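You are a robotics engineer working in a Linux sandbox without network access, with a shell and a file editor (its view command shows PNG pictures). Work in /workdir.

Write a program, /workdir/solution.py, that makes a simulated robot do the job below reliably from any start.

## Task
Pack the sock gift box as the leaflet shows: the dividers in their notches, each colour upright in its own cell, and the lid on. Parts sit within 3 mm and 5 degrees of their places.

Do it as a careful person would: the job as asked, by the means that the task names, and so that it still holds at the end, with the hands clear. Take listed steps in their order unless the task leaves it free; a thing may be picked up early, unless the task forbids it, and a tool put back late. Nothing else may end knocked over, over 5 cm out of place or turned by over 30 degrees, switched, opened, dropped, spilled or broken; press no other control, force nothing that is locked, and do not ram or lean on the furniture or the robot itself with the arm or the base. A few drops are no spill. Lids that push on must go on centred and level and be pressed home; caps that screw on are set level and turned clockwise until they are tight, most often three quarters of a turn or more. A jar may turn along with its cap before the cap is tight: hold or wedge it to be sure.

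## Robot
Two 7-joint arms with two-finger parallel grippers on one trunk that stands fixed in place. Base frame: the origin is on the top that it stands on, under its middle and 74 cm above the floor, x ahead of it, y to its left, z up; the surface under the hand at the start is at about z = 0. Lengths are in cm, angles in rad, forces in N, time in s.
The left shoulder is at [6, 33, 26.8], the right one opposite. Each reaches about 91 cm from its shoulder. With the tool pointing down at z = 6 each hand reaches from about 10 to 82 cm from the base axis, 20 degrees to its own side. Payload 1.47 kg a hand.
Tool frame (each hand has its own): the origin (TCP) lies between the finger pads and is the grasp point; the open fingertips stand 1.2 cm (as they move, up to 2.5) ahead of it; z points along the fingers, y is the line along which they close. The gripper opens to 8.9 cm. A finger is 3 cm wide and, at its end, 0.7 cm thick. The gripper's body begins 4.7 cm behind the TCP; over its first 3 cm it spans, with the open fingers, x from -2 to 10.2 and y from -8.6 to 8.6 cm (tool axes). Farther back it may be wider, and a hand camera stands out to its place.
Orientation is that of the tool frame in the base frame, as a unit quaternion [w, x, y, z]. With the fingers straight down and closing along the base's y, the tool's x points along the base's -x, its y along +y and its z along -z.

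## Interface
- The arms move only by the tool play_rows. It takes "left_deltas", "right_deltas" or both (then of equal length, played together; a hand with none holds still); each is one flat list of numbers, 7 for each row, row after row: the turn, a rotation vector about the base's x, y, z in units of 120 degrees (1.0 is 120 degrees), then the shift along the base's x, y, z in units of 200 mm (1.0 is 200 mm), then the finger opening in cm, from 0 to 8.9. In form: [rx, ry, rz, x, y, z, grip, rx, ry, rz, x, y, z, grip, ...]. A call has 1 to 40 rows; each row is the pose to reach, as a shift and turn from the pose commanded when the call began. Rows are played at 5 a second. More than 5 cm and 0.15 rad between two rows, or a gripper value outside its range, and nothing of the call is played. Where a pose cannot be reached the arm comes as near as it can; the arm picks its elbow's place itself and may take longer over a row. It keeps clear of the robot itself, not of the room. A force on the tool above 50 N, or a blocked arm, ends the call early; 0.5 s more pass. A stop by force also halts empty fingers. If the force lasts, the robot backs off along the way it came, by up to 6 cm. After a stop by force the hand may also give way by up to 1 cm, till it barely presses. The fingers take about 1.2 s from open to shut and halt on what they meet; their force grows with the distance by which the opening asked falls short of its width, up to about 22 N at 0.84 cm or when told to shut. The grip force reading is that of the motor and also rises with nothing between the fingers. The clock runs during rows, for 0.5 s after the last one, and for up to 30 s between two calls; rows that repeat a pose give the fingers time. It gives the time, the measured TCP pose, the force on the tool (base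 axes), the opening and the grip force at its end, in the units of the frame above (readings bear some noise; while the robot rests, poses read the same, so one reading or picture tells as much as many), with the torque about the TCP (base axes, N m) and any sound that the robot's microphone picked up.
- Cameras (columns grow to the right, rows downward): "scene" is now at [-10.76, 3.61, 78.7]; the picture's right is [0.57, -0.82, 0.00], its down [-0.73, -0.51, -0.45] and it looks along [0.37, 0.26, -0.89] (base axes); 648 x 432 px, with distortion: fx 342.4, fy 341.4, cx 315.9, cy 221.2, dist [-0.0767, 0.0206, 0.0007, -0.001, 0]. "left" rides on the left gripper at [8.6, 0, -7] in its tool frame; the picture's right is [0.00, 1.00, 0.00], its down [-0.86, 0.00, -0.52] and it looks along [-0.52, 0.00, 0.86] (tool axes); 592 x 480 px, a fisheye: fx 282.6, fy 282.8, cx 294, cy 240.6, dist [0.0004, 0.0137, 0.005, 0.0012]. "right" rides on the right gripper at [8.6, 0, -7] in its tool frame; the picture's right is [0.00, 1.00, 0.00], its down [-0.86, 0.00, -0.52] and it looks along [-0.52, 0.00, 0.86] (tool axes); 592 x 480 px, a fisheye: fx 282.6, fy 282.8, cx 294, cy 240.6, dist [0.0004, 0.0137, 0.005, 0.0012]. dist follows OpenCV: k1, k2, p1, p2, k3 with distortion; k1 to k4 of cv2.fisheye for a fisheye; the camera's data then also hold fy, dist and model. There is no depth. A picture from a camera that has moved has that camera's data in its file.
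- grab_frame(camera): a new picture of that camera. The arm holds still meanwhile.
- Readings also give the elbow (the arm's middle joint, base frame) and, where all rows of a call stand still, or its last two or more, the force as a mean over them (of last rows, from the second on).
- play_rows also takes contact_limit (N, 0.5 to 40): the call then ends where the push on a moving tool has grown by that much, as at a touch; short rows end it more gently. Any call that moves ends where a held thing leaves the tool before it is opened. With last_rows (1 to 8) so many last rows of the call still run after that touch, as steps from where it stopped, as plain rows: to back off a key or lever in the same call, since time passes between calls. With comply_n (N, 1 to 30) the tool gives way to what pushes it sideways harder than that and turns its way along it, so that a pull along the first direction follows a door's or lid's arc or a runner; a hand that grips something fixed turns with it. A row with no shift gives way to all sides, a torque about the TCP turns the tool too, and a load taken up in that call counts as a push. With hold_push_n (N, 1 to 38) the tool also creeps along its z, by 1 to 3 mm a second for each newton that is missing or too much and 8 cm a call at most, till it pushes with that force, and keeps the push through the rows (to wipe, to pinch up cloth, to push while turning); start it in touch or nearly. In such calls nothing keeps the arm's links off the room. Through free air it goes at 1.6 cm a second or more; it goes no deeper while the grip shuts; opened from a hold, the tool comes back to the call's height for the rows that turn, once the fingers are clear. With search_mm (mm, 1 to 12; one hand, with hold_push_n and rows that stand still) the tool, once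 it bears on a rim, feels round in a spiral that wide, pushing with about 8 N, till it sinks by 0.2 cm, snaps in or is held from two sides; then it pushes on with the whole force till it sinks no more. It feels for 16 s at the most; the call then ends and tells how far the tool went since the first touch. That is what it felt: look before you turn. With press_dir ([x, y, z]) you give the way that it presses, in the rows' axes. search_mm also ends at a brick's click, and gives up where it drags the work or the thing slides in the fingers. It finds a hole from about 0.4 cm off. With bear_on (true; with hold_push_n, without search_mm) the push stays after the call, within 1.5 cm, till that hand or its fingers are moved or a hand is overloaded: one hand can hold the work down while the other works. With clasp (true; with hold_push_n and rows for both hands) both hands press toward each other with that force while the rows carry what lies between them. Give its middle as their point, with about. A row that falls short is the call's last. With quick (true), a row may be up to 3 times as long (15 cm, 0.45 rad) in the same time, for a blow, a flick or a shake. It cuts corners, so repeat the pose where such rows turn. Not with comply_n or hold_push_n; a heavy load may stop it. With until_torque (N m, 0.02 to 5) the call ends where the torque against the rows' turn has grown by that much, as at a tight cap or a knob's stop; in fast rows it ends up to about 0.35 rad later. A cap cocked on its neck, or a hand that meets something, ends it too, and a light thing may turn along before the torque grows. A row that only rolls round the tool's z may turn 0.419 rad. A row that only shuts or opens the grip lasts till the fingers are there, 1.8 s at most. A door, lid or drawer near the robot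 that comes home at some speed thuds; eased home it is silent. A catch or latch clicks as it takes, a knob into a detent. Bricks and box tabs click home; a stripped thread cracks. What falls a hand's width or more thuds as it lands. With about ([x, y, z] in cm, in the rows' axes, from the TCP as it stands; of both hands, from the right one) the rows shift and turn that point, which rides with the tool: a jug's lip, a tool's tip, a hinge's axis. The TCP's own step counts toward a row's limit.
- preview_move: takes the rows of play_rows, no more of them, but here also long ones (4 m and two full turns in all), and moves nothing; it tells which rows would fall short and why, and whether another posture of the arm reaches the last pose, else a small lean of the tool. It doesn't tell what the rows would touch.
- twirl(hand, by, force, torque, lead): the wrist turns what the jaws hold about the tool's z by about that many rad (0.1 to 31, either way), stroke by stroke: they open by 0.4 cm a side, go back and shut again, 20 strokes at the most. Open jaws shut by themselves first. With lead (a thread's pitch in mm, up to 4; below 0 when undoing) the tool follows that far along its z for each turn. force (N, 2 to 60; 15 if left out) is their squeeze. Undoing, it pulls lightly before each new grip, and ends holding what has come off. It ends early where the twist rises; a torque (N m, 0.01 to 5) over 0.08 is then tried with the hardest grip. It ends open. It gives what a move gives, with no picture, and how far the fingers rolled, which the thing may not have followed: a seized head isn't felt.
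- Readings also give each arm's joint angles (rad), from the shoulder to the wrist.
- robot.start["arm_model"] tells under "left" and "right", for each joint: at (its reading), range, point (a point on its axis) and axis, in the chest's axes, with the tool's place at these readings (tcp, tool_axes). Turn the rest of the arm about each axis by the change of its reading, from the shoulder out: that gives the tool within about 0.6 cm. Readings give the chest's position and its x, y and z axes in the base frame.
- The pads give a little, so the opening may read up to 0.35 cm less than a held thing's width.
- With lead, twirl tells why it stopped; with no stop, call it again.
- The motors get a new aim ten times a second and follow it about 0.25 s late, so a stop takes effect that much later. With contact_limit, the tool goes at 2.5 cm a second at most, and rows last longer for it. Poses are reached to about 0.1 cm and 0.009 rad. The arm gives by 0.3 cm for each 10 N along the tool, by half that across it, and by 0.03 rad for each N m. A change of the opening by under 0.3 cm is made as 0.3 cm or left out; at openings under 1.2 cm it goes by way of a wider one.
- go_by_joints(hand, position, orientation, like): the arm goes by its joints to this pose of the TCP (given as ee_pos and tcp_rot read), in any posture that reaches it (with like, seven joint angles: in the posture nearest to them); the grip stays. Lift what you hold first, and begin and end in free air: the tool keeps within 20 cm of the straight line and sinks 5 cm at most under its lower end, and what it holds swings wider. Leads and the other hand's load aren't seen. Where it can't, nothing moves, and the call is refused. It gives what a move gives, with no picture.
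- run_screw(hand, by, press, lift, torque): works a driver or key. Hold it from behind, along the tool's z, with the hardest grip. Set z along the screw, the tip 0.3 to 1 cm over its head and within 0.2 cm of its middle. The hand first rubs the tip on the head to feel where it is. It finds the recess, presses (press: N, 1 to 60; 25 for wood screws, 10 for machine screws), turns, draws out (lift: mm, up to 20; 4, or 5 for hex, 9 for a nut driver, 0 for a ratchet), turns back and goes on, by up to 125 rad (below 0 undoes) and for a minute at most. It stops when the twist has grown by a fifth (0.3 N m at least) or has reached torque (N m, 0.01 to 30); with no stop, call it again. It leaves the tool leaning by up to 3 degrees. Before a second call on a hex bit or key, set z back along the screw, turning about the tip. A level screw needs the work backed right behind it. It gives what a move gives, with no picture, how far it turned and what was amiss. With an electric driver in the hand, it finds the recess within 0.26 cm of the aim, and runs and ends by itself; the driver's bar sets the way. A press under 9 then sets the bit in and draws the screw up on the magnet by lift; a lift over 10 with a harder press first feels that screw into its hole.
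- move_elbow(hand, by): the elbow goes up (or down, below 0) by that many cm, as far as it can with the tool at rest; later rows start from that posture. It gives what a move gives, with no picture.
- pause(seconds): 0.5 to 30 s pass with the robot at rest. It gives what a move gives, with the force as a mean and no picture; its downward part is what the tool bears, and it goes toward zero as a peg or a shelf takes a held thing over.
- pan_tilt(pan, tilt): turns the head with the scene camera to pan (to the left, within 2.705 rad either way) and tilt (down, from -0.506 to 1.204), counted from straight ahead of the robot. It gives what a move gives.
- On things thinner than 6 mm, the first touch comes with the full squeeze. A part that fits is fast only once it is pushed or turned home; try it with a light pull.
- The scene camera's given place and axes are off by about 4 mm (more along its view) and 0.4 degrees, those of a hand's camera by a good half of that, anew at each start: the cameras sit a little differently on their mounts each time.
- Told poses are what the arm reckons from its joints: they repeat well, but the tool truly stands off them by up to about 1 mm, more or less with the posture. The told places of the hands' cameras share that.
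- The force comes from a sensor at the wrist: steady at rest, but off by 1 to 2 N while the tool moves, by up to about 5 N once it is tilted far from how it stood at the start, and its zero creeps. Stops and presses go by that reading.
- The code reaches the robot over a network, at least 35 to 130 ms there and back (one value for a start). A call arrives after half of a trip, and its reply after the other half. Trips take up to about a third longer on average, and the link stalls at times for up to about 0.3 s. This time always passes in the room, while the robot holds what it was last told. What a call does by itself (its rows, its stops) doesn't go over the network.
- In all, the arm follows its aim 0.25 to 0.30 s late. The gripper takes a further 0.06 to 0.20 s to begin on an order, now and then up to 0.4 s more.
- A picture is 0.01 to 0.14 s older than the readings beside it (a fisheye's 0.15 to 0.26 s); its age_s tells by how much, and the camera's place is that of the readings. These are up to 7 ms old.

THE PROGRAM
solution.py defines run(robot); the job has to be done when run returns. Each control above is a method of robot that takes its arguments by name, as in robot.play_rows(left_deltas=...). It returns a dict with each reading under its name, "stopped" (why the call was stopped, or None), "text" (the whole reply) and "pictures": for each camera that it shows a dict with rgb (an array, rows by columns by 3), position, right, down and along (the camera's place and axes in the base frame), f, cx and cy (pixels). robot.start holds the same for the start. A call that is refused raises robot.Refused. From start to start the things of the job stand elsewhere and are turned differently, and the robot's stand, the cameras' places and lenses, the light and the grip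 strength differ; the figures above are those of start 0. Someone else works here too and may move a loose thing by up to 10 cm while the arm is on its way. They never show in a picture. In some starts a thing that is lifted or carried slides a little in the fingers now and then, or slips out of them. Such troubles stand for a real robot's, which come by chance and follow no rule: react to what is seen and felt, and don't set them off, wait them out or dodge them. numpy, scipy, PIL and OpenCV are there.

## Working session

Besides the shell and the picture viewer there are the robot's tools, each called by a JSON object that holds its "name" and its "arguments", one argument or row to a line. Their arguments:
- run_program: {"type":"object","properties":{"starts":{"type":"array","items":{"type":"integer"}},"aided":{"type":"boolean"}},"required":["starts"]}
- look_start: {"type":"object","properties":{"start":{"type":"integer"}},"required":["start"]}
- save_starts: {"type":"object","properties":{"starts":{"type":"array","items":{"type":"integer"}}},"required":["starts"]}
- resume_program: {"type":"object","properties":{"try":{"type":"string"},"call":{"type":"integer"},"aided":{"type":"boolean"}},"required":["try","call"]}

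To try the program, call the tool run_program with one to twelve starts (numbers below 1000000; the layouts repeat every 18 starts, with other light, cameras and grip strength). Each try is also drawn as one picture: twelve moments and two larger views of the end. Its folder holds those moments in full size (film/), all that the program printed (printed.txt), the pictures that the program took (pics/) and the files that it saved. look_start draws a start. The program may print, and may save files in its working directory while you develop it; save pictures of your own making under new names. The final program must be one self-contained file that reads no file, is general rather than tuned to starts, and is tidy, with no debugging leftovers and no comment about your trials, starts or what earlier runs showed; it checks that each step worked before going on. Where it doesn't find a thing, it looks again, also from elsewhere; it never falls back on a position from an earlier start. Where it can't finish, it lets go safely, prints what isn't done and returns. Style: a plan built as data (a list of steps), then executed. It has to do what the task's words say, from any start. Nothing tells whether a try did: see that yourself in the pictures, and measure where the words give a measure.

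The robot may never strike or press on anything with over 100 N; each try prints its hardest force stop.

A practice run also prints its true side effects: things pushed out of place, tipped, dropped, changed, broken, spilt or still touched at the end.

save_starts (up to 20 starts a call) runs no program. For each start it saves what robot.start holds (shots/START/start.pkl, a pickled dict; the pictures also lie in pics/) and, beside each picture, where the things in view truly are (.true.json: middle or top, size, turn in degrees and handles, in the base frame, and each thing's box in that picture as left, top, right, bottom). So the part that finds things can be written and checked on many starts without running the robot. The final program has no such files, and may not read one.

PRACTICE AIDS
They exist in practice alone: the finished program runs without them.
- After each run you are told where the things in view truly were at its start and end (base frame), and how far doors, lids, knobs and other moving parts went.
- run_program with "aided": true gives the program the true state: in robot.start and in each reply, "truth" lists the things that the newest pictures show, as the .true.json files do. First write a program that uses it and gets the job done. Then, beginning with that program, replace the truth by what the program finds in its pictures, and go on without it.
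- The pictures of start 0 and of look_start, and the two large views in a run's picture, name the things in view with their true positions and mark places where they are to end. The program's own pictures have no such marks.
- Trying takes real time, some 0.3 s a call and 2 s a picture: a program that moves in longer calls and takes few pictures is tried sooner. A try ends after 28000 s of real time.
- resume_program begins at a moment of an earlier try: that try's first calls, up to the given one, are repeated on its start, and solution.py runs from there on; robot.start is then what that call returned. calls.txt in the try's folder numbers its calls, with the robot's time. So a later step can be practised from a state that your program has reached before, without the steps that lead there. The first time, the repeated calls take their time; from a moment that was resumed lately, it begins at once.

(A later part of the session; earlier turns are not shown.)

{"name": "run_program", "arguments": {
  "starts": [24,27,28,29,32,33],
  "aided": true
}}

```text
start 24: the program ran to its end; ended at 480 s after 240 calls; force stops 0; side effects: none; picture: runs/022_start24/film.png
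truly, at the start (base frame, cm): sock box middle [24.2, 20.1, 2.2], turned -80.0 degrees; long divider middle [22.9, 46.3, 3.1], turned -126.0 degrees; short divider middle [14.7, 52.3, 3.1], turned -126.0 degrees; short divider middle [17.4, 50.3, 3.1], turned -126.0 degrees; short divider middle [20.2, 48.3, 3.1], turned -126.0 degrees; red sock roll middle [35.9, -16.5, 3.1], turned -72.0 degrees; orange sock roll middle [27.2, -14.8, 3.1], turned -59.0 degrees; yellow sock roll middle [47.8, -1.6, 3.1], turned 7.0 degrees; green sock roll middle [10.2, 2.8, 3.1], turned 73.0 degrees; white sock roll middle [29.5, 2.6, 3.1], turned 95.0 degrees; blue sock roll middle [43.7, 7.8, 3.1], turned 165.0 degrees; pink sock roll middle [11.9, -8.0, 3.1], turned 155.0 degrees; purple sock roll middle [30.0, -5.6, 3.1], turned -105.0 degrees; sock box lid middle [42.3, 25.3, 3.2], turned -90.0 degrees; leaflet middle [61.9, 18.4, 13.3], turned -91.0 degrees; slotted block middle [18.8, 49.3, 1.2], turned -126.0 degrees
truly, at the end (base frame, cm): sock box middle [24.1, 19.7, 2.2], turned -81.0 degrees; long divider middle [24.1, 19.7, 2.3], turned 99.0 degrees; short divider middle [23.2, 25.4, 2.3], turned 9.0 degrees; short divider middle [24.1, 19.7, 2.3], turned -171.0 degrees; short divider middle [25.0, 13.9, 2.3], turned -171.0 degrees; red sock roll middle [35.9, -16.5, 3.1], turned -72.0 degrees; orange sock roll middle [27.2, -14.8, 3.1], turned -59.0 degrees; yellow sock roll middle [47.8, -1.6, 3.1], turned 7.0 degrees; green sock roll middle [10.2, 2.8, 3.1], turned 73.0 degrees; white sock roll middle [29.5, 2.6, 3.1], turned 95.0 degrees; blue sock roll middle [43.7, 7.8, 3.1], turned 165.0 degrees; pink sock roll middle [11.9, -8.0, 3.1], turned 155.0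 degrees; purple sock roll middle [30.0, -5.6, 3.1], turned -105.0 degrees; sock box lid middle [42.3, 25.3, 3.2], turned -90.0 degrees; slotted block middle [18.7, 49.4, 1.2], turned -127.0 degrees; taped stock carton middle [58.0, -31.0, 6.5], turned -88.0 degrees
cpu 15

start 27: the program ran to its end; ended at 362 s after 188 calls; force stops 0; side effects: none; picture: runs/022_start27/film.png
truly, at the start (base frame, cm): sock box middle [24.8, 21.5, 2.2], turned -91.0 degrees; long divider middle [33.2, 49.3, 3.1], turned -117.0 degrees; short divider middle [24.0, 53.9, 3.1], turned -117.0 degrees; short divider middle [27.1, 52.3, 3.1], turned -117.0 degrees; short divider middle [30.1, 50.8, 3.1], turned -117.0 degrees; red sock roll middle [30.3, -16.5, 3.1], turned -116.0 degrees; orange sock roll middle [19.0, -14.9, 3.1], turned -44.0 degrees; yellow sock roll middle [38.8, -6.8, 3.1], turned 6.0 degrees; green sock roll middle [21.8, 3.0, 3.1], turned 63.0 degrees; white sock roll middle [30.0, 1.5, 3.1], turned 98.0 degrees; blue sock roll middle [41.7, 1.5, 3.1], turned 149.0 degrees; pink sock roll middle [18.4, -6.0, 3.1], turned -131.0 degrees; purple sock roll middle [27.7, -7.8, 3.1], turned -108.0 degrees; sock box lid middle [41.8, 19.9, 3.2], turned -83.0 degrees; leaflet middle [62.6, 18.1, 13.3], turned -90.0 degrees; taped stock carton middle [58.0, -31.0, 6.5], turned -88.0 degrees
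truly, at the end (base frame, cm): sock box middle [24.8, 21.5, 2.2], turned -91.0 degrees; long divider middle [36.5, 47.7, 0.2], turned -120.0 degrees; short divider middle [23.8, 54.1, 3.1], turned -118.0 degrees; short divider middle [26.8, 52.5, 3.1], turned -118.0 degrees; short divider middle [29.8, 51.0, 3.1], turned -118.0 degrees; red sock roll middle [30.3, -16.5, 3.1], turned -116.0 degrees; orange sock roll middle [19.0, -14.9, 3.1], turned -44.0 degrees; yellow sock roll middle [38.8, -6.8, 3.1], turned 6.0 degrees; green sock roll middle [21.8, 3.0, 3.1], turned 63.0 degrees; white sock roll middle [30.0, 1.5, 3.1], turned 98.0 degrees; blue sock roll middle [41.7, 1.5, 3.1], turned 149.0 degrees; pink sock roll middle [18.4, -6.0, 3.1], turned -131.0 degrees; purple sock roll middle [27.7, -7.8, 3.1], turned -108.0 degrees; sock box lid middle [41.8, 19.9, 3.2], turned -83.0 degrees; slotted block middle [28.3, 51.8, 1.2], turned -118.0 degrees; taped stock carton middle [58.0, -31.0, 6.5], turned -88.0 degrees
FAILED
cpu 23

start 28: the program ran to its end; ended at 436 s after 226 calls; force stops 0; side effects: none; picture: runs/022_start28/film.png
truly, at the start (base frame, cm): sock box middle [26.2, 20.3, 2.2], turned -98.0 degrees; long divider middle [37.6, 52.2, 3.1], turned -66.0 degrees; short divider middle [28.3, 48.0, 3.1], turned -66.0 degrees; short divider middle [31.4, 49.4, 3.1], turned -66.0 degrees; short divider middle [34.5, 50.8, 3.1], turned -66.0 degrees; red sock roll middle [33.5, -16.0, 3.1], turned -91.0 degrees; orange sock roll middle [12.4, -12.4, 3.1], turned -42.0 degrees; yellow sock roll middle [43.1, -8.2, 3.1], turned -1.0 degrees; green sock roll middle [10.4, 3.4, 3.1], turned 72.0 degrees; white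 sock roll middle [26.7, 1.9, 3.1], turned 95.0 degrees; blue sock roll middle [42.6, 2.6, 3.1], turned 173.0 degrees; pink sock roll middle [22.3, -5.3, 3.1], turned 167.0 degrees; purple sock roll middle [30.3, -6.9, 3.1], turned -138.0 degrees; sock box lid middle [42.6, 20.8, 3.2], turned -90.0 degrees; leaflet middle [61.3, 21.7, 13.3], turned -88.0 degrees; slotted block middle [32.9, 50.1, 1.2], turned -66.0 degrees
truly, at the end (base frame, cm): sock box middle [23.8, 20.1, 2.2], turned -98.0 degrees; long divider middle [23.8, 20.1, 2.3], turned 82.0 degrees; short divider middle [24.6, 25.8, 2.3], turned 172.0 degrees; short divider middle [23.8, 20.0, 2.3], turned 173.0 degrees; short divider middle [23.0, 14.3, 2.3], turned -8.0 degrees; red sock roll middle [33.5, -16.0, 3.1], turned -91.0 degrees; orange sock roll middle [12.4, -12.4, 3.1], turned -42.0 degrees; yellow sock roll middle [43.1, -8.2, 3.1], turned -1.0 degrees; green sock roll middle [10.4, 3.4, 3.1], turned 72.0 degrees; white sock roll middle [26.7, 1.9, 3.1], turned 95.0 degrees; blue sock roll middle [42.6, 2.6, 3.1], turned 173.0 degrees; pink sock roll middle [22.3, -5.3, 3.1], turned 167.0 degrees; purple sock roll middle [30.3, -6.9, 3.1], turned -138.0 degrees; sock box lid middle [42.6, 20.8, 3.2], turned -90.0 degrees; taped stock carton middle [58.0, -31.0, 6.5], turned -88.0 degrees; slotted block middle [32.9, 50.1, 1.2], turned -66.0 degrees
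cpu 16

start 29: the program ran to its end; ended at 650 s after 336 calls; force stops 0; side effects: none; picture: runs/022_start29/film.png
truly, at the start (base frame, cm): sock box middle [22.2, 21.9, 2.2], turned -80.0 degrees; long divider middle [25.8, 50.7, 3.1], turned -105.0 degrees; short divider middle [16.0, 53.4, 3.1], turned -105.0 degrees; short divider middle [19.2, 52.5, 3.1], turned -105.0 degrees; short divider middle [22.5, 51.6, 3.1], turned -105.0 degrees; red sock roll middle [33.5, -15.6, 3.1], turned -114.0 degrees; orange sock roll middle [9.8, -2.6, 3.1], turned -10.0 degrees; yellow sock roll middle [46.2, 4.7, 3.1], turned -15.0 degrees; green sock roll middle [21.8, 3.0, 3.1], turned 28.0 degrees; white sock roll middle [30.4, 4.1, 3.1], turned 94.0 degrees; blue sock roll middle [45.7, 12.9, 3.1], turned 131.0 degrees; pink sock roll middle [19.0, -5.1, 3.1], turned 177.0 degrees; purple sock roll middle [35.6, -3.6, 3.1], turned -138.0 degrees; sock box lid middle [40.1, 30.6, 3.2], turned -92.0 degrees; taped stock carton middle [58.0, -31.0, 6.5], turned -88.0 degrees; slotted block middle [20.9, 52.1, 1.2], turned -105.0 degrees
truly, at the end (base frame, cm): sock box middle [23.1, 21.1, 2.2], turned -80.0 degrees; long divider middle [23.1, 21.1, 2.3], turned 100.0 degrees; short divider middle [23.1, 21.0, 2.3], turned -170.0 degrees; short divider middle [24.0, 15.3, 2.3], turned -170.0 degrees; short divider middle [22.2, 26.7, 2.3], turned 10.0 degrees; red sock roll middle [33.5, -15.6, 3.1], turned -114.0 degrees; orange sock roll middle [9.8, -2.6, 3.1], turned -10.0 degrees; yellow sock roll middle [46.2, 4.7, 3.1], turned -15.0 degrees; green sock roll middle [22.1, 4.0, 3.1], turned 29.0 degrees; white sock roll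 middle [30.4, 4.1, 3.1], turned 94.0 degrees; blue sock roll middle [45.7, 12.9, 3.1], turned 131.0 degrees; pink sock roll middle [20.9, -0.6, 3.1], turned -180.0 degrees; purple sock roll middle [35.6, -3.6, 3.1], turned -138.0 degrees; sock box lid middle [40.1, 30.6, 3.2], turned -92.0 degrees; slotted block middle [19.5, 52.2, 1.2], turned -105.0 degrees; taped stock carton middle [58.0, -31.0, 6.5], turned -88.0 degrees
cpu 25

start 32: the program ran to its end; ended at 557 s after 283 calls; force stops 0; side effects: none; picture: runs/022_start32/film.png
truly, at the start (base frame, cm): sock box middle [26.9, 30.0, 2.2], turned -88.0 degrees; long divider middle [26.5, 55.2, 3.1], turned -125.0 degrees; short divider middle [18.1, 61.0, 3.1], turned -125.0 degrees; short divider middle [20.9, 59.1, 3.1], turned -125.0 degrees; short divider middle [23.7, 57.1, 3.1], turned -125.0 degrees; red sock roll middle [35.8, -5.3, 3.1], turned -70.0 degrees; orange sock roll middle [20.7, -6.8, 3.1], turned -54.0 degrees; yellow sock roll middle [46.9, 7.2, 3.1], turned -18.0 degrees; green sock roll middle [10.8, 20.2, 3.1], turned 36.0 degrees; white sock roll middle [24.3, 11.3, 3.1], turned 95.0 degrees; blue sock roll middle [39.0, 8.6, 3.1], turned 137.0 degrees; pink sock roll middle [10.7, 3.8, 3.1], turned -174.0 degrees; purple sock roll middle [22.2, 4.3, 3.1], turned -84.0 degrees; sock box lid middle [42.5, 32.0, 3.2], turned -90.0 degrees; slotted block middle [22.3, 58.1, 1.2], turned -125.0 degrees; leaflet middle [60.7, 35.0, 13.3], turned -88.0 degrees
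truly, at the end (base frame, cm): sock box middle [25.8, 29.7, 2.2], turned -88.0 degrees; long divider middle [25.8, 29.7, 2.3], turned 92.0 degrees; short divider middle [25.7, 35.4, 2.3], turned -178.0 degrees; short divider middle [26.0, 23.9, 2.3], turned -178.0 degrees; short divider middle [25.9, 29.7, 2.3], turned 2.0 degrees; red sock roll middle [35.8, -5.3, 3.1], turned -70.0 degrees; orange sock roll middle [23.7, -0.7, 3.1], turned -56.0 degrees; yellow sock roll middle [46.9, 7.2, 3.1], turned -18.0 degrees; green sock roll middle [10.8, 20.2, 3.1], turned 36.0 degrees; white sock roll middle [24.3, 11.3, 3.1], turned 95.0 degrees; blue sock roll middle [39.0, 8.6, 3.1], turned 137.0 degrees; pink sock roll middle [10.7, 3.8, 3.1], turned -174.0 degrees; purple sock roll middle [22.2, 4.3, 3.1], turned -84.0 degrees; sock box lid middle [42.5, 32.0, 3.2], turned -90.0 degrees; slotted block middle [22.2, 58.3, 1.2], turned -125.0 degrees; taped stock carton middle [58.0, -21.0, 6.5], turned -88.0 degrees
cpu 22

start 33: the program ran to its end; ended at 434 s after 240 calls; force stops 0; side effects: none; picture: runs/022_start33/film.png
truly, at the start (base frame, cm): sock box middle [23.7, 19.5, 2.2], turned -86.0 degrees; long divider middle [21.2, 46.4, 3.1], turned -98.0 degrees; short divider middle [11.1, 47.9, 3.1], turned -98.0 degrees; short divider middle [14.5, 47.4, 3.1], turned -98.0 degrees; short divider middle [17.8, 46.9, 3.1], turned -98.0 degrees; red sock roll middle [33.9, -14.6, 3.1], turned -61.0 degrees; orange sock roll middle [8.2, -5.9, 3.1], turned -19.0 degrees; yellow sock roll middle [38.2, -6.6, 3.1], turned 3.0 degrees; green sock roll middle [21.4, 1.6, 3.1], turned 57.0 degrees; white sock roll middle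 [29.7, 2.5, 3.1], turned 95.0 degrees; blue sock roll middle [38.6, 5.9, 3.1], turned 166.0 degrees; pink sock roll middle [22.1, -10.2, 3.1], turned -175.0 degrees; purple sock roll middle [30.3, -6.0, 3.1], turned -116.0 degrees; sock box lid middle [41.0, 23.2, 3.2], turned -90.0 degrees; leaflet middle [61.3, 20.2, 13.3], turned -89.0 degrees; slotted block middle [16.2, 47.2, 1.2], turned -98.0 degrees
truly, at the end (base frame, cm): sock box middle [22.6, 19.1, 2.2], turned -87.0 degrees; long divider middle [22.6, 19.1, 2.3], turned -87.0 degrees; short divider middle [22.4, 24.9, 2.3], turned -177.0 degrees; short divider middle [22.9, 13.3, 2.3], turned -177.0 degrees; short divider middle [22.7, 19.1, 2.3], turned -177.0 degrees; red sock roll middle [33.9, -14.6, 3.1], turned -61.0 degrees; orange sock roll middle [8.2, -5.9, 3.1], turned -19.0 degrees; yellow sock roll middle [38.2, -6.6, 3.1], turned 3.0 degrees; green sock roll middle [21.4, 1.6, 3.1], turned 57.0 degrees; white sock roll middle [29.7, 2.5, 3.1], turned 95.0 degrees; blue sock roll middle [38.6, 5.9, 3.1], turned 166.0 degrees; pink sock roll middle [22.1, -10.2, 3.1], turned -175.0 degrees; purple sock roll middle [30.3, -6.0, 3.1], turned -116.0 degrees; sock box lid middle [41.0, 23.2, 3.2], turned -90.0 degrees; slotted block middle [16.1, 47.2, 1.2], turned -98.0 degrees; taped stock carton middle [58.0, -31.0, 6.5], turned -88.0 degrees
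cpu 16
```

```bash
cd /workdir && wc -l src/*.py && cat src/e_pack.py
```

```text
  237 src/a_core.py
  165 src/b_fit.py
  411 src/c_parts.py
  157 src/d_arm.py
  559 src/e_pack.py
   57 src/z_dev.py
 1586 total


# ------------------------------------------------------------------- packing

LOOKOUTS = [tool_down(24, 54, 21), tool_down(24, 56, 21, np.pi / 2), tool_down(34, 50, 21), tool_down(30, 25, 21)]
SITES = [np.array([28, y, 0]) for y in (30, 52, 5, -20)]    # from over these, the hands see the whole work area
# How the hands stand to pass a part: the right one level, the left one over its fingertips with the camera turned away.
EXCHANGE = {"right": tool_down(29.5, 19.5, 17, -2, -np.pi / 2), "left": tool_down(29.5, 19.5, 17, -2)}


class Way:
    """How a part is to be moved: by which arm, with which grip, and where to (`spot`, or else its seat), turned how.

    Once the part is taken, `source` is the tool's pose at that moment and `held` the part's pose in the tool's frame."""

    def __init__(self, cost, arm, grip, turn, spot):
        self.cost, self.arm, self.grip, self.turn, self.spot = cost, arm, grip, turn, spot
        self.source, self.held, self.troubles = None, None, 0


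class Packer:
    def __init__(self, robot, parts):
        self.robot, self.parts, self.box, self.eye, self.way = robot, parts, Box(), Eye(), None
        self.left = Arm(robot, "left", (13, 49), np.radians(-25), (30, np.radians(80), 22))
        self.right = Arm(robot, "right", (24, 69), -np.pi, (32, np.radians(-15), 28))
        self.arms = self.left, self.right
        self.backdrop, self.failed_grips = np.full(GROUND.shape[:2], np.inf), []
        self.fixtures = [(flat(*arm.base), (0, 0, 6, 40)) for arm in self.arms] + [(flat(0, 0), (0, 0, 4, 80))]

    # Getting ready

    def get_ready(self):
        """Brings both arms into their working postures, clear of the scene camera's sight."""
        for arm in self.arms:
            arm.rise(33)
        self.right.take_posture(self.right.rest, [-0.26, -0.3, 0, 2.2, 0, 1.3, 0])
        self.left.take_posture(tool_down(12, 68, 33), [-1.4, -0.3, 0, 2.2, 0, 1.3, 1.7])
        self.left.take_posture(self.left.rest, [0.2, -0.4, -1.3, 2.15, 2.7, -1.15, 0.1])    # wrist turned over, to reach close in
        for arm in self.arms:
            arm.rest_joints = arm.joints
        self.robot.pan_tilt(pan=0.4, tilt=1.1)

    def find_box(self):
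        self.survey()
        for lookout in reversed(LOOKOUTS):
            if self.box.pose is not None:
                return
            self.left.travel(lookout)
            self.box.pose = self.box.find(self.left.look())
        raise Trouble("the box was not found")

    def calibrate(self, arm):
        """Looks at the box from four sides, and finds the seat of the camera that makes the pictures agree."""
        self.make_way(arm)
        views = []
        for height, twist in (22, 0), (13, -1.4), (13, 0), (13, 1.4):
            arm.travel(arm.above(self.box.pose[:3, 3], height, twist), 13)
            views.append(arm.look())
            self.see_box(views[-1])
        rims = [Evidence(view, view.rgb[..., 1],
                         lambda x, view=view: (place(level_change(self.box.pose, x), RIM_OUTLINE), view.camera(x[3:])))
                for view in views]
        for shift in lattice((0, 0.5, -0.5), (0, 0.5, -0.5)):
            x = fit(rims, [1, 1, 0.1, 0.3, 0.3, 0.3, 0.005, 0.005, 0.005], (13, 9, 6, 4, 2, 2), [0, 0, 0, *shift, 0, 0, 0, 0])
            note("calibrated", arm.name, x * 10, [(int(e.hits(x).sum()), int(e.inside.sum())) for e in rims])
            if all(rim.hits(x).sum() > 0.7 * rim.inside.sum() for rim in rims):
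                arm.eye.mount, self.box.pose = x[3:], level_change(self.box.pose, x)
                note.eyes(self)
                return
        raise Trouble(f"the {arm.name} camera's pictures of the box do not agree")

    def make_way(self, working=None):
        for arm in self.arms:
            if arm is not working:
                arm.go_to_rest()

    # Looking

    def loose(self):
        return [part for part in self.parts if part not in self.box.contents]

    def standing(self, but=None):
        """The solids of the loose parts whose poses are known."""
        return [(part.pose, part.shape) for part in self.loose() if part is not but and part.pose is not None]

    def others(self, part):
        """The solids of all else that is known, the box apart."""
        return self.fixtures + self.standing(part) + [(self.box.pose @ other.seat, other.shape) for other in self.box.contents]

    def find_standing(self, part, view):
        """The part's pose if it stands as it should outside the box, or None."""
        alike = [(other.pose, other.shape) for other in self.loose()
                 if other is not part and other.pose is not None and not isinstance(other, Roll)]
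        return part.find(view, (clearance(GROUND + 2 * Z, self.fixtures + [self.box.solid()] + alike) > 1) & (self.backdrop > 0))

    def see_box(self, view):
        covers = [(arm.tool @ self.way.held, Roll.shape) for arm in self.arms if isinstance(arm.holding, Roll)]
        found = self.box.see(view, covers)
        if found is None:
            self.survey()
            raise Trouble("the box is not in sight")
        if apart(found, self.box.pose)[0] > 1.5: note("BOX MOVED", self.box.pose[:2, 3], found[:2, 3])
        self.box.pose = found

    def survey(self):
        """Notes roughly where the box, the lid and the loose rolls are now."""
        self.make_way()
        view = View(self.robot.grab_frame(camera="scene")["pictures"]["scene"], self.eye)
        box = self.box.see(view)
        if box is not None and (self.box.pose is None or apart(box, self.box.pose)[0] > 1.5):
            if self.box.pose is not None: note("BOX MOVED (scene)", self.box.pose[:2, 3], box[:2, 3])
            self.box.pose = box
        for part in reversed(self.loose()) if self.box.pose is not None else ():
            unsuited = isinstance(part, Divider) or part.pose is not None and (part.fallen(part.pose) or self.box.holds(part.pose))
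            found = None if unsuited else self.find_standing(part, view)
            if found is not None and (part.pose is None or apart(found, part.pose)[0] > 2):
                if part.pose is not None: note("MOVED (scene)", part.name, part.pose[:2, 3], found[:2, 3])
                part.pose = found
        return view

    def map_backdrop(self):
        """Notes how far each place is from the big things that stand beyond the work, such as the leaflet and cartons."""
        view = self.survey()
        tone = view.at(cv2.GaussianBlur(view.tone, (0, 0), 1.5), GROUND)
        covered = ((np.abs(tone[..., :2]).max(-1) > 0.07) | (tone[..., 2] > 0.2)) & (GROUND[..., 0] > 42)
        covered &= in_sight(view, GROUND.reshape(-1, 3), self.standing()).reshape(covered.shape)
        covered = cv2.morphologyEx(np.uint8(covered), cv2.MORPH_OPEN, np.ones((5, 9)))
        self.backdrop = cv2.distanceTransform(1 - covered, cv2.DIST_L2, 3) - cv2.distanceTransform(covered, cv2.DIST_L2, 3)
        note.backdrop(self)

    def look_over(self, part, view):
        """Looks for the part where it should stand. Dividers look alike, so all loose ones are told apart afresh."""
        kin = [other for other in self.loose() if isinstance(part, Divider) and isinstance(other, Divider) and other is not part]
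        for other in kin:
            other.pose = None if other.pose is None else other.refine(view, other.pose)
        for other in [part] + kin:
            if other.pose is None:
                other.pose = self.find_standing(other, view)

    def face(self, site, heading, height=21):
        """A picture of a site, taken in about that heading by whichever hand gets there easily, or None."""
        options = [(self.cost(arm, tool, 0, self.fixtures) + back / 5 + abs(turn) + 0.5 * arm.rests(), arm, tool)
                   for arm in self.arms for turn in (0, 0.5, -0.5) for back in (0, 7, 14)
                   for tool in [flat(*site[:2], 0, heading + turn) @ tool_down(-back, 0, height)]]
        for cost, arm, tool in sorted(options, key=lambda option: option[0]):
            if cost < 6:
                self.make_way(arm)
                arm.opening = 0
                if arm.reaches(*arm.over(tool, height)):
                    arm.travel(tool, height)
                    return arm.look()
        return None

    def seek(self, part, site):
        """Looks round a site from three sides for the part, however it may lie."""
        views = [view for view in (self.face(site, heading) for heading in (0, -2.1, 2.1)) if view is not None]
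        guesses = []
        for view in views:
            self.look_over(part, view)
            guesses, part.pose = guesses + [part.pose], None
        guesses += [self.box.pose @ other.seat for other in self.loose() if other.shape == part.shape]
        part.pose = next((T for T in (part.confirmed(views, guess) for guess in guesses if guess is not None) if T is not None), None)
        if part.pose is None and len(views) > 1:
            part.pose = part.seek(views, site, self.backdrop > 0, self.others(part))
        note.seek(self, part, views, site)

    def locate(self, part):
        """Finds the part: where it was lost, else where such parts stand, else anywhere."""
        if part.pose is None and part.near is not None:
            self.seek(part, part.near)
        elif part.pose is not None and not isinstance(part, Divider):
            self.survey()
        if part.pose is None and not isinstance(part, Divider):
            self.survey()
        for lookout in LOOKOUTS:
            if part.pose is None:
                self.make_way(self.left)
                self.left.travel(lookout)
                self.look_over(part, self.left.look())
        for site in SITES:
            if part.pose is None:
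                self.seek(part, site)
        part.near = None
        if part.pose is None:
            raise Trouble(f"the {part.name} was not found")

    def prefer_standing(self, part):
        """A fallen divider may lean on its neighbour, so a like one that still stands goes first."""
        for other in self.loose():
            if isinstance(other, Divider) and other.shape == part.shape and other.pose is not None and lies(part.pose) > lies(other.pose):
                fallen, part.pose = part.pose, other.pose
                other.lose(fallen)

    def post_watcher(self, part):
        """The right hand's camera watches a divider from the side, since the left one sees it only edge on."""
        x, y = (self.box.pose @ part.seat)[:2, 3]
        post = tool_down(x + 7, y - 21.5, 16, np.pi)
        if isinstance(part, Divider) and apart(post, self.right.aim)[0] > 2:
            self.right.opening = 0
            self.right.move(*self.right.over(post, CLEAR))

    def views_of_seat(self, arm, part):
        """Pictures of the part's seat, the first by that arm, all brought to agree on where the box is."""
        views = [arm.look()]
        self.see_box(views[0])
        if isinstance(part, Divider):
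            self.post_watcher(part)
            views.append(self.right.look())
            box = self.box.refine(views[1], self.box.pose)
            if box is not None:
                views[1].told = self.box.pose @ inverse(box) @ views[1].told
        return views

    def sits(self, part):
        """Whether a part that was let go over its seat sits there."""
        seat = self.box.pose @ part.seat
        if part.near is None or np.linalg.norm(part.near[:2] - seat[:2, 3]) > 5:
            return False
        arm = min(self.arms, key=lambda arm: apart(arm.aim, seat)[0])
        if np.linalg.norm((arm.aim - seat)[:2, 3]) > 8:
            arm = self.left
            self.make_way(arm)
            arm.travel(arm.above(seat[:3, 3], 16, 0), 19)
        views = self.views_of_seat(arm, part)
        seat = self.box.pose @ part.seat
        found = part.seated(views, seat)
        note.check(part, seat, found)
        return found is not None and apart(found, seat)[0] < 0.22 and apart(found, seat)[1] < 0.06

    # Choosing a way

    def arms_for(self, part):
        return self.arms if isinstance(part, Roll) else [self.left]

    def solids(self, part):
        """What the hand has to keep clear of while it moves that part."""
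        table = flat(0, 0, -10.5), (200, 200, 0, 10)
        return self.others(part) + [table] + ([self.box.solid()] if isinstance(part, Roll) else self.box.walls())

    def cost(self, arm, tool, opening, solids):
        """How awkward and tight a pose is, and whether it has led to trouble before."""
        strain = arm.strain(tool)
        if strain == np.inf:
            return strain
        body, fingers = place(tool, HAND_BODY), place(tool, np.vstack(finger_pieces(opening)))
        gap, room = clearance(fingers, solids).min(), clearance(body, solids).min()
        if min(gap, room) < 0:
            return np.inf
        backdrop = on_map(self.backdrop, np.vstack([body, fingers])).min()
        failures = sum(apart(tool, T)[0] < 3 for T in self.failed_grips if turned_alike(tool, T))
        return strain + 3 * max(0, 0.8 - gap) + 0.3 * max(0, 3 - room) + max(0, 4 - backdrop) ** 2 / 4 + 3 * failures

    def goal(self, part, way):
        return (self.box.pose @ part.seat if way.spot is None else way.spot) @ way.turn

    def opening_for(self, part, start):
        if isinstance(part, Divider) and lies(start):
            return part.HEIGHT + 1.2
        return part.release if self.box.holds(start) and not part.fallen(start) else part.opening

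    @staticmethod
    def grips_for(part, arm, start, spot):
        return part.lying_grips.get(arm.name, ()) if lies(start) else part.grips if spot is None else part.relay_grips

    def ways(self, part, arm, grips, start, spot):
        """All ways for that arm from a start to a spot, or else to the seat."""
        solids, goal = self.solids(part), self.box.pose @ part.seat if spot is None else spot

        def holds(T, grip, opening):
            tools = [(T @ turn @ grip, turn) for turn in part.turns]
            costs = [self.cost(arm, tool, opening, solids) for tool, _ in tools]
            return [(cost + 2 * (np.pi - tilt_of(tool)), arm.polar(tool)[3], turn)
                    for cost, (tool, turn) in zip(costs, tools) if cost < np.inf]

        for cost, grip in grips:
            picks, puts = holds(start, grip, self.opening_for(part, start)), holds(goal, grip, part.release)
            for (cost_1, twist_1, turn_1), (cost_2, twist_2, turn_2) in itertools.product(picks, puts):
                yield Way(cost + cost_1 + cost_2 + 0.1 * abs(twist_1 - twist_2), arm, turn_1 @ grip, turn_2 @ turn_1.T, spot)

    def best_way(self, part, start, spot=None):
        """The easiest way that the robot itself reckons it can go, or None."""
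        ways = [way for arm in self.arms_for(part) for way in self.ways(part, arm, self.grips_for(part, arm, start, spot), start, spot)]
        ways.sort(key=lambda way: way.cost)
        while ways:
            best, arm = ways[0], ways[0].arm
            pick, put = start @ best.grip, self.goal(part, best) @ best.grip
            if not arm.reaches(*arm.over(pick, CLEAR)):
                ways = [way for way in ways if way.arm is not arm or not turned_alike(way.grip, best.grip)]
            elif not arm.reaches(*arm.over(pick, CLEAR), raised(pick, 8), raised(put, 8), put):
                ways = [way for way in ways if way.arm is not arm or not turned_alike(way.turn @ way.grip, best.turn @ best.grip)]
            else:
                note(part.name, arm.name, "cost %.1f" % best.cost, "relay" if spot is not None else "")
                return best
        return None

    def free_spots(self, part):
        """Places on the table with room for a roll, the roomiest and nearest to the box first."""
        places = level_grid(1, 1, (27, 18), (16, 34)).reshape(-1, 3)
        room = clearance(places, self.others(part) + [self.box.solid()])
        merit = np.minimum(room, 6) - 0.05 * np.linalg.norm(places - (self.box.pose @ flat(20, 0))[:3, 3], axis=1)
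        for _ in range(10):
            best = np.where(room > 3.3, merit, -np.inf).argmax()
            if room[best] > 3.3:
                yield flat(*places[best, :2])
            room[np.linalg.norm(places - places[best], axis=1) < 5] = 0

    def choose(self, part):
        """A way to the seat. Failing that, a roll goes by a free spot. What lies is only lifted, to be stood up."""
        self.make_way()
        if lies(part.pose):
            way = self.best_way(part, part.pose, raised(part.pose, 8))
        else:
            way = None if part.fallen(part.pose) else self.best_way(part, part.pose)
        by_spot = isinstance(part, Roll) and not lies(part.pose) and (way is None or way.cost > 5)
        for spot in self.free_spots(part) if by_spot else ():
            onward = self.best_way(part, spot)
            relay = onward and self.best_way(part, part.pose, spot)
            if relay:
                way = relay if way is None or relay.cost + onward.cost + 1 < way.cost else way
                break
        if way is None:
            part.lose(part.pose)
            raise Trouble(f"no arm reaches the {part.name} and its place")
        return way

    # Moving a part

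    def pick(self, part, way):
        """Takes the part and lifts it."""
        arm, stands = way.arm, part.pose
        part.lose(stands)
        arm.opening = self.opening_for(part, stands)
        lookout = raised(backed(stands @ way.grip, 2.5), 3.5)
        self.failed_grips.append(stands @ way.grip)
        arm.travel(raised(lookout, max(0, CLEAR - lookout[2, 3])))
        arm.feel_way(lookout)
        self.failed_grips.pop()
        if not part.fallen(stands):
            self.post_watcher(part)
            seen = part.refine(arm.look(), stands)
            if seen is None or apart(seen, stands)[0] > 3:
                raise Trouble(f"the {part.name} is not where it was")
            stands = min((seen @ turn for turn in part.turns), key=lambda T: apart(T, stands)[1])
        tool, by_edges = stands @ way.grip, isinstance(part, Divider) and lies(stands)
        self.failed_grips.append(tool)
        arm.feel_way(raised(backed(tool, 2.5), 2.5), backed(tool, 2.5))
        arm.move(backed(tool, -0.7 * by_edges), step=0.25 if by_edges else 0.5, touch=2 if by_edges else 5)
        if arm.aim[2, 3] > tool[2, 3] + 0.4:
            raise Trouble(f"the fingers met something on the way to the {part.name}")
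        if by_edges:
            arm.move(raised(arm.aim, 0.15))
        elif way.spot is None or lies(stands):
            seen = part.at_grip(arm.look(), stands)
            if seen is None or apart(seen, stands)[0] > 0.25: note("  at grip", None if seen is None else (inverse(stands) @ seen)[:3, 3])
            if seen is None or apart(seen, stands)[0] > 0.6:
                part.pose = seen if lies(stands) else None
                raise Trouble(f"the {part.name} is not between the fingers as expected")
            stands = seen
        arm.grip(part, part.HEIGHT if by_edges else part.width)
        self.failed_grips.pop()
        held = inverse(arm.aim) @ stands
        way.source, way.held, self.way = arm.aim, pose((0, -(held @ way.grip)[1, 3], 0)) @ held, way
        arm.move(raised(arm.aim, 1.5), raised(arm.aim, 7.8), step=1)
        if arm.aim[2, 3] < way.source[2, 3] + 5:
            raise Trouble(f"the {part.name} could not be lifted")

    def hover(self, part, way):
        """Brings the part over its seat. Gives its pose in the tool's frame, seen together with the box."""
        arm, held, found = way.arm, way.held, None
        for _ in range(4):
            end = self.goal(part, way) @ inverse(held)
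            far = np.linalg.norm((end - arm.aim)[:2, 3]) > 2
            arm.travel(raised(end, part.approach), end[2, 3] + 7.4 if far else 0)
            found = part.in_hand(self.views_of_seat(arm, part), arm.tool @ way.held, arm.tool)
            if found is None: note("  IN HAND: none")
            else: note.in_hand(part, arm, found, way.held)
            held = held if found is None else inverse(arm.tool) @ found
            shift, turn = apart(self.goal(part, way) @ inverse(held), end)
            if shift < 0.5 and turn < 0.03:
                break
        if found is None and way.troubles:
            raise Trouble(f"the {part.name} cannot be made out in the hand")
        return held

    def lower(self, part, way, held, nudge):
        """Lowers the part along its entry and pushes it home. Tells whether it got there."""
        arm, poses = way.arm, part.entry(way.grip)
        entry = [self.goal(part, way) @ flat(*nudge) @ T @ inverse(held) for T in poses]
        end = raised(entry[-1], -poses[-1][2, 3])
        if not arm.move(entry[0], step=0.6, touch=5):
            note("  STOPPED early", arm.tool[2, 3] - end[2, 3])
            return False
        for T in entry[1:]:
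            if not any(arm.move(T, step=0.18, touch=push) for push in part.pushes):
                note("  STOPPED in entry", arm.tool[:3, 3] - T[:3, 3], arm.tool[2, 3] - end[2, 3])
                return False
        for push in part.pushes:
            arm.move(raised(end, -0.6), step=0.18, touch=push)
            if arm.tool[2, 3] - end[2, 3] > 0.2: note("  STOPPED %.2f" % (arm.tool[2, 3] - end[2, 3]), nudge, push)
        return arm.tool[2, 3] - end[2, 3] < 0.3

    def draw_box_clear(self, part, arm):
        """Slides the box by a seated divider, if it stands so near an arm's base that hands and lid have little room."""
        shifts = level_grid(0, 0.5, (0, 0), (2.5, 2.5)).reshape(-1, 3)
        outline = place(self.box.pose, lattice(np.linspace(-12.25, 12.25, 11), (-6.45, -3, 0, 3, 6.45), [1])) + shifts[:, None]
        merit = (np.minimum(clearance(outline, self.fixtures).min(1), 4.5) - 0.6 * np.linalg.norm(shifts, axis=1) +
                 3 * np.minimum(clearance(outline, self.standing(part)).min(1), 2))
        shift = pose(shifts[merit.argmax()])
        if shift[:3, 3].any():
            note("  DRAW", shift[:2, 3])
            arm.move(shift @ arm.aim, step=0.2, touch=5)
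            self.box.pose = shift @ self.box.pose

    def put_in(self, part, way):
        for nudge in part.nudges:
            if self.lower(part, way, self.hover(part, way), nudge):
                if isinstance(part, Divider):
                    self.draw_box_clear(part, way.arm)
                part.lose(self.goal(part, way))
                way.arm.let_go(part.release)
                way.arm.rise(way.arm.aim[2, 3] + 7)
                return
            way.troubles += 1
        raise Trouble(f"the {part.name} does not go in")

    @staticmethod
    def set_down(arm, tool):
        """Lowers what the hand holds at that pose of the tool until it bears, and lets it go."""
        arm.travel(raised(tool, 7.8), tool[2, 3] + 7.8)
        if arm.move(raised(tool, 2.5), step=0.6, touch=4):
            arm.move(raised(tool, -1), step=0.2, touch=4)
        arm.let_go(arm.width + 1.5)
        arm.rise(arm.aim[2, 3] + 9)

    def relay(self, part, way):
        self.set_down(way.arm, self.goal(part, way) @ inverse(way.held))
        part.pose = way.spot

    @staticmethod
    def pass_on(part, giver, taker, tool):
        """The taker comes along its fingers to that pose and takes the part over."""
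        taker.opening = min(part.width + 3.2, WIDE)
        taker.travel(backed(tool, 6), tool[2, 3])
        taker.feel_way(tool)
        taker.grip(part, part.width)
        giver.let_go(giver.width + 2)
        giver.move(backed(giver.aim, 6), step=1)

    def pass_to_right(self, part, held):
        """The right hand takes the end of a part that the left holds lying, and rolls back until its camera is on top."""
        rolled = lambda angle: EXCHANGE["right"] @ pose(turn=(0, 0, angle))
        options = [(angle, rolled(angle) @ inverse(held @ turn @ part.end_grip)) for angle in np.linspace(-2, 2, 41) for turn in part.turns]
        angle, tool = min(options, key=lambda option: apart(option[1], EXCHANGE["left"])[1] + abs(option[0]) / 10)
        self.left.travel(tool, tool[2, 3])
        self.pass_on(part, self.left, self.right, rolled(angle))
        self.right.move(*(rolled(angle * share) for share in np.linspace(1, 0, 7)))

    def stand_up(self, part, way):
        """Passes a part that was taken lying from hand to hand, until one of them can carry it on upright."""
        giver = way.arm
        taker = self.right if giver is self.left and isinstance(part, Roll) else self.left
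        self.make_way()
        self.right.take_posture(raised(backed(EXCHANGE["right"], 6), 16), [1.14, 0, 0, 2.4, 0, -0.9, 0])
        if giver is self.left:
            self.pass_to_right(part, way.held)
        else:
            self.right.travel(EXCHANGE["right"])
        start = self.right.aim @ (inverse(part.end_grip) if giver is self.left else way.held)
        spots = self.free_spots(part) if isinstance(part, Roll) else [None]
        grips = [(cost, grip) for cost, grip in part.grips if grip[2, 2] < -0.99]
        ways = [way for spot in spots for way in self.ways(part, taker, grips, start, spot)
                if apart(start @ way.grip, EXCHANGE[taker.name])[1] < 0.14 and way.grip[0, 3] >= 0]
        if not ways:
            raise Trouble(f"no arm can carry the {part.name} on")
        onward = min(ways, key=lambda way: way.cost)
        if taker is self.left:
            self.pass_on(part, self.right, self.left, start @ onward.grip)
        onward.source = way.source if onward.spot is None else self.goal(part, onward) @ onward.grip
        onward.held, self.way = inverse(onward.grip), onward
        self.make_way(taker)

    # The steps

    def pack(self, part):
        """Moves the part until it is seen to sit in its seat."""
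        for _ in range(8):
            if not any(arm.holding for arm in self.arms):
                if self.sits(part):
                    return self.box.contents.append(part)
                self.locate(part)
                self.prefer_standing(part)
                self.pick(part, self.choose(part))
            move = self.put_in if self.way.spot is None else self.stand_up if lies(self.way.spot) else self.relay
            move(part, self.way)
        raise Trouble(f"the {part.name} does not sit right")

    def recheck(self):
        """Looks once more at all rolls before the lid goes on, and packs again what has been disturbed."""
        view = self.face(place(self.box.pose, 2 * Y), yaw_of(self.box.pose) + np.pi / 2, 15)
        if view is None:
            raise Trouble("no hand gets a view of the box")
        self.see_box(view)
        for part in [part for part in self.box.contents if isinstance(part, Roll)]:
            seat = self.box.pose @ part.seat
            found = part.refine(view, seat)
            note.check(part, seat, found)
            if found is None or apart(found, seat)[0] > 0.25:
                note("RECHECK", part.name)
                self.box.contents.remove(part)
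                part.lose(seat)
        for part in self.loose():
            if isinstance(part, Roll):
                self.pack(part)

    def back_off(self, for_good=False):
        """Takes the arms to their rest. A part is kept in hand through one trouble; else it is put back."""
        self.robot.pause(seconds=1.5)
        for arm in self.arms:
            arm.move(arm.aim)
            if arm.opening == 0 and arm.width > 0.15:
                part, carrier = arm.holding, arm is self.way.arm
                self.way.troubles += 1
                if for_good or not part or not carrier or self.way.troubles > 1:
                    self.set_down(arm, self.way.source if carrier else raised(arm.aim, -8))
                    if part:
                        part.lose(arm.aim)
            arm.rise(19)
        self.make_way()

    def attempt(self, action, *arguments):
        """Does one step, several times if need be. Gives None, or what kept it from being done."""
        reason = None
        for _ in range(6):
            try:
                if reason:
                    self.back_off()
                action(*arguments)
                return None
            except (Trouble, self.robot.Refused) as trouble:
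                note("TROUBLE", trouble)
                reason = str(trouble)
        return reason


def run(robot):
    parts = [Divider("long divider", flat(0, 0, FLOOR), 23.5)]
    parts += [Divider("short divider", flat(x * PITCH, 0, FLOOR, np.pi / 2), 11.9) for x in (1, 0, -1)]
    parts += [Roll(colour, flat((k % 4 - 1.5) * PITCH, (0.5 - k // 4) * PITCH, FLOOR)) for k, colour in enumerate(COLOURS)]
    lid = Lid("lid", flat(0, 0, SHOULDER))
    packer = Packer(robot, parts + [lid])
    note.packer = packer
    plan = [(packer.get_ready,), (packer.find_box,), (packer.calibrate, packer.right), (packer.calibrate, packer.left), (packer.map_backdrop,)]
    plan += [(packer.pack, part) for part in parts] + [(packer.recheck,), (packer.pack, lid), (packer.survey,)]
    for step in plan:
        if packer.attempt(*step):
            note("FAILED", step[0].__name__, [getattr(a, "name", "") for a in step[1:]])
            print("FAILED")
            packer.attempt(packer.back_off, True)
            break
```

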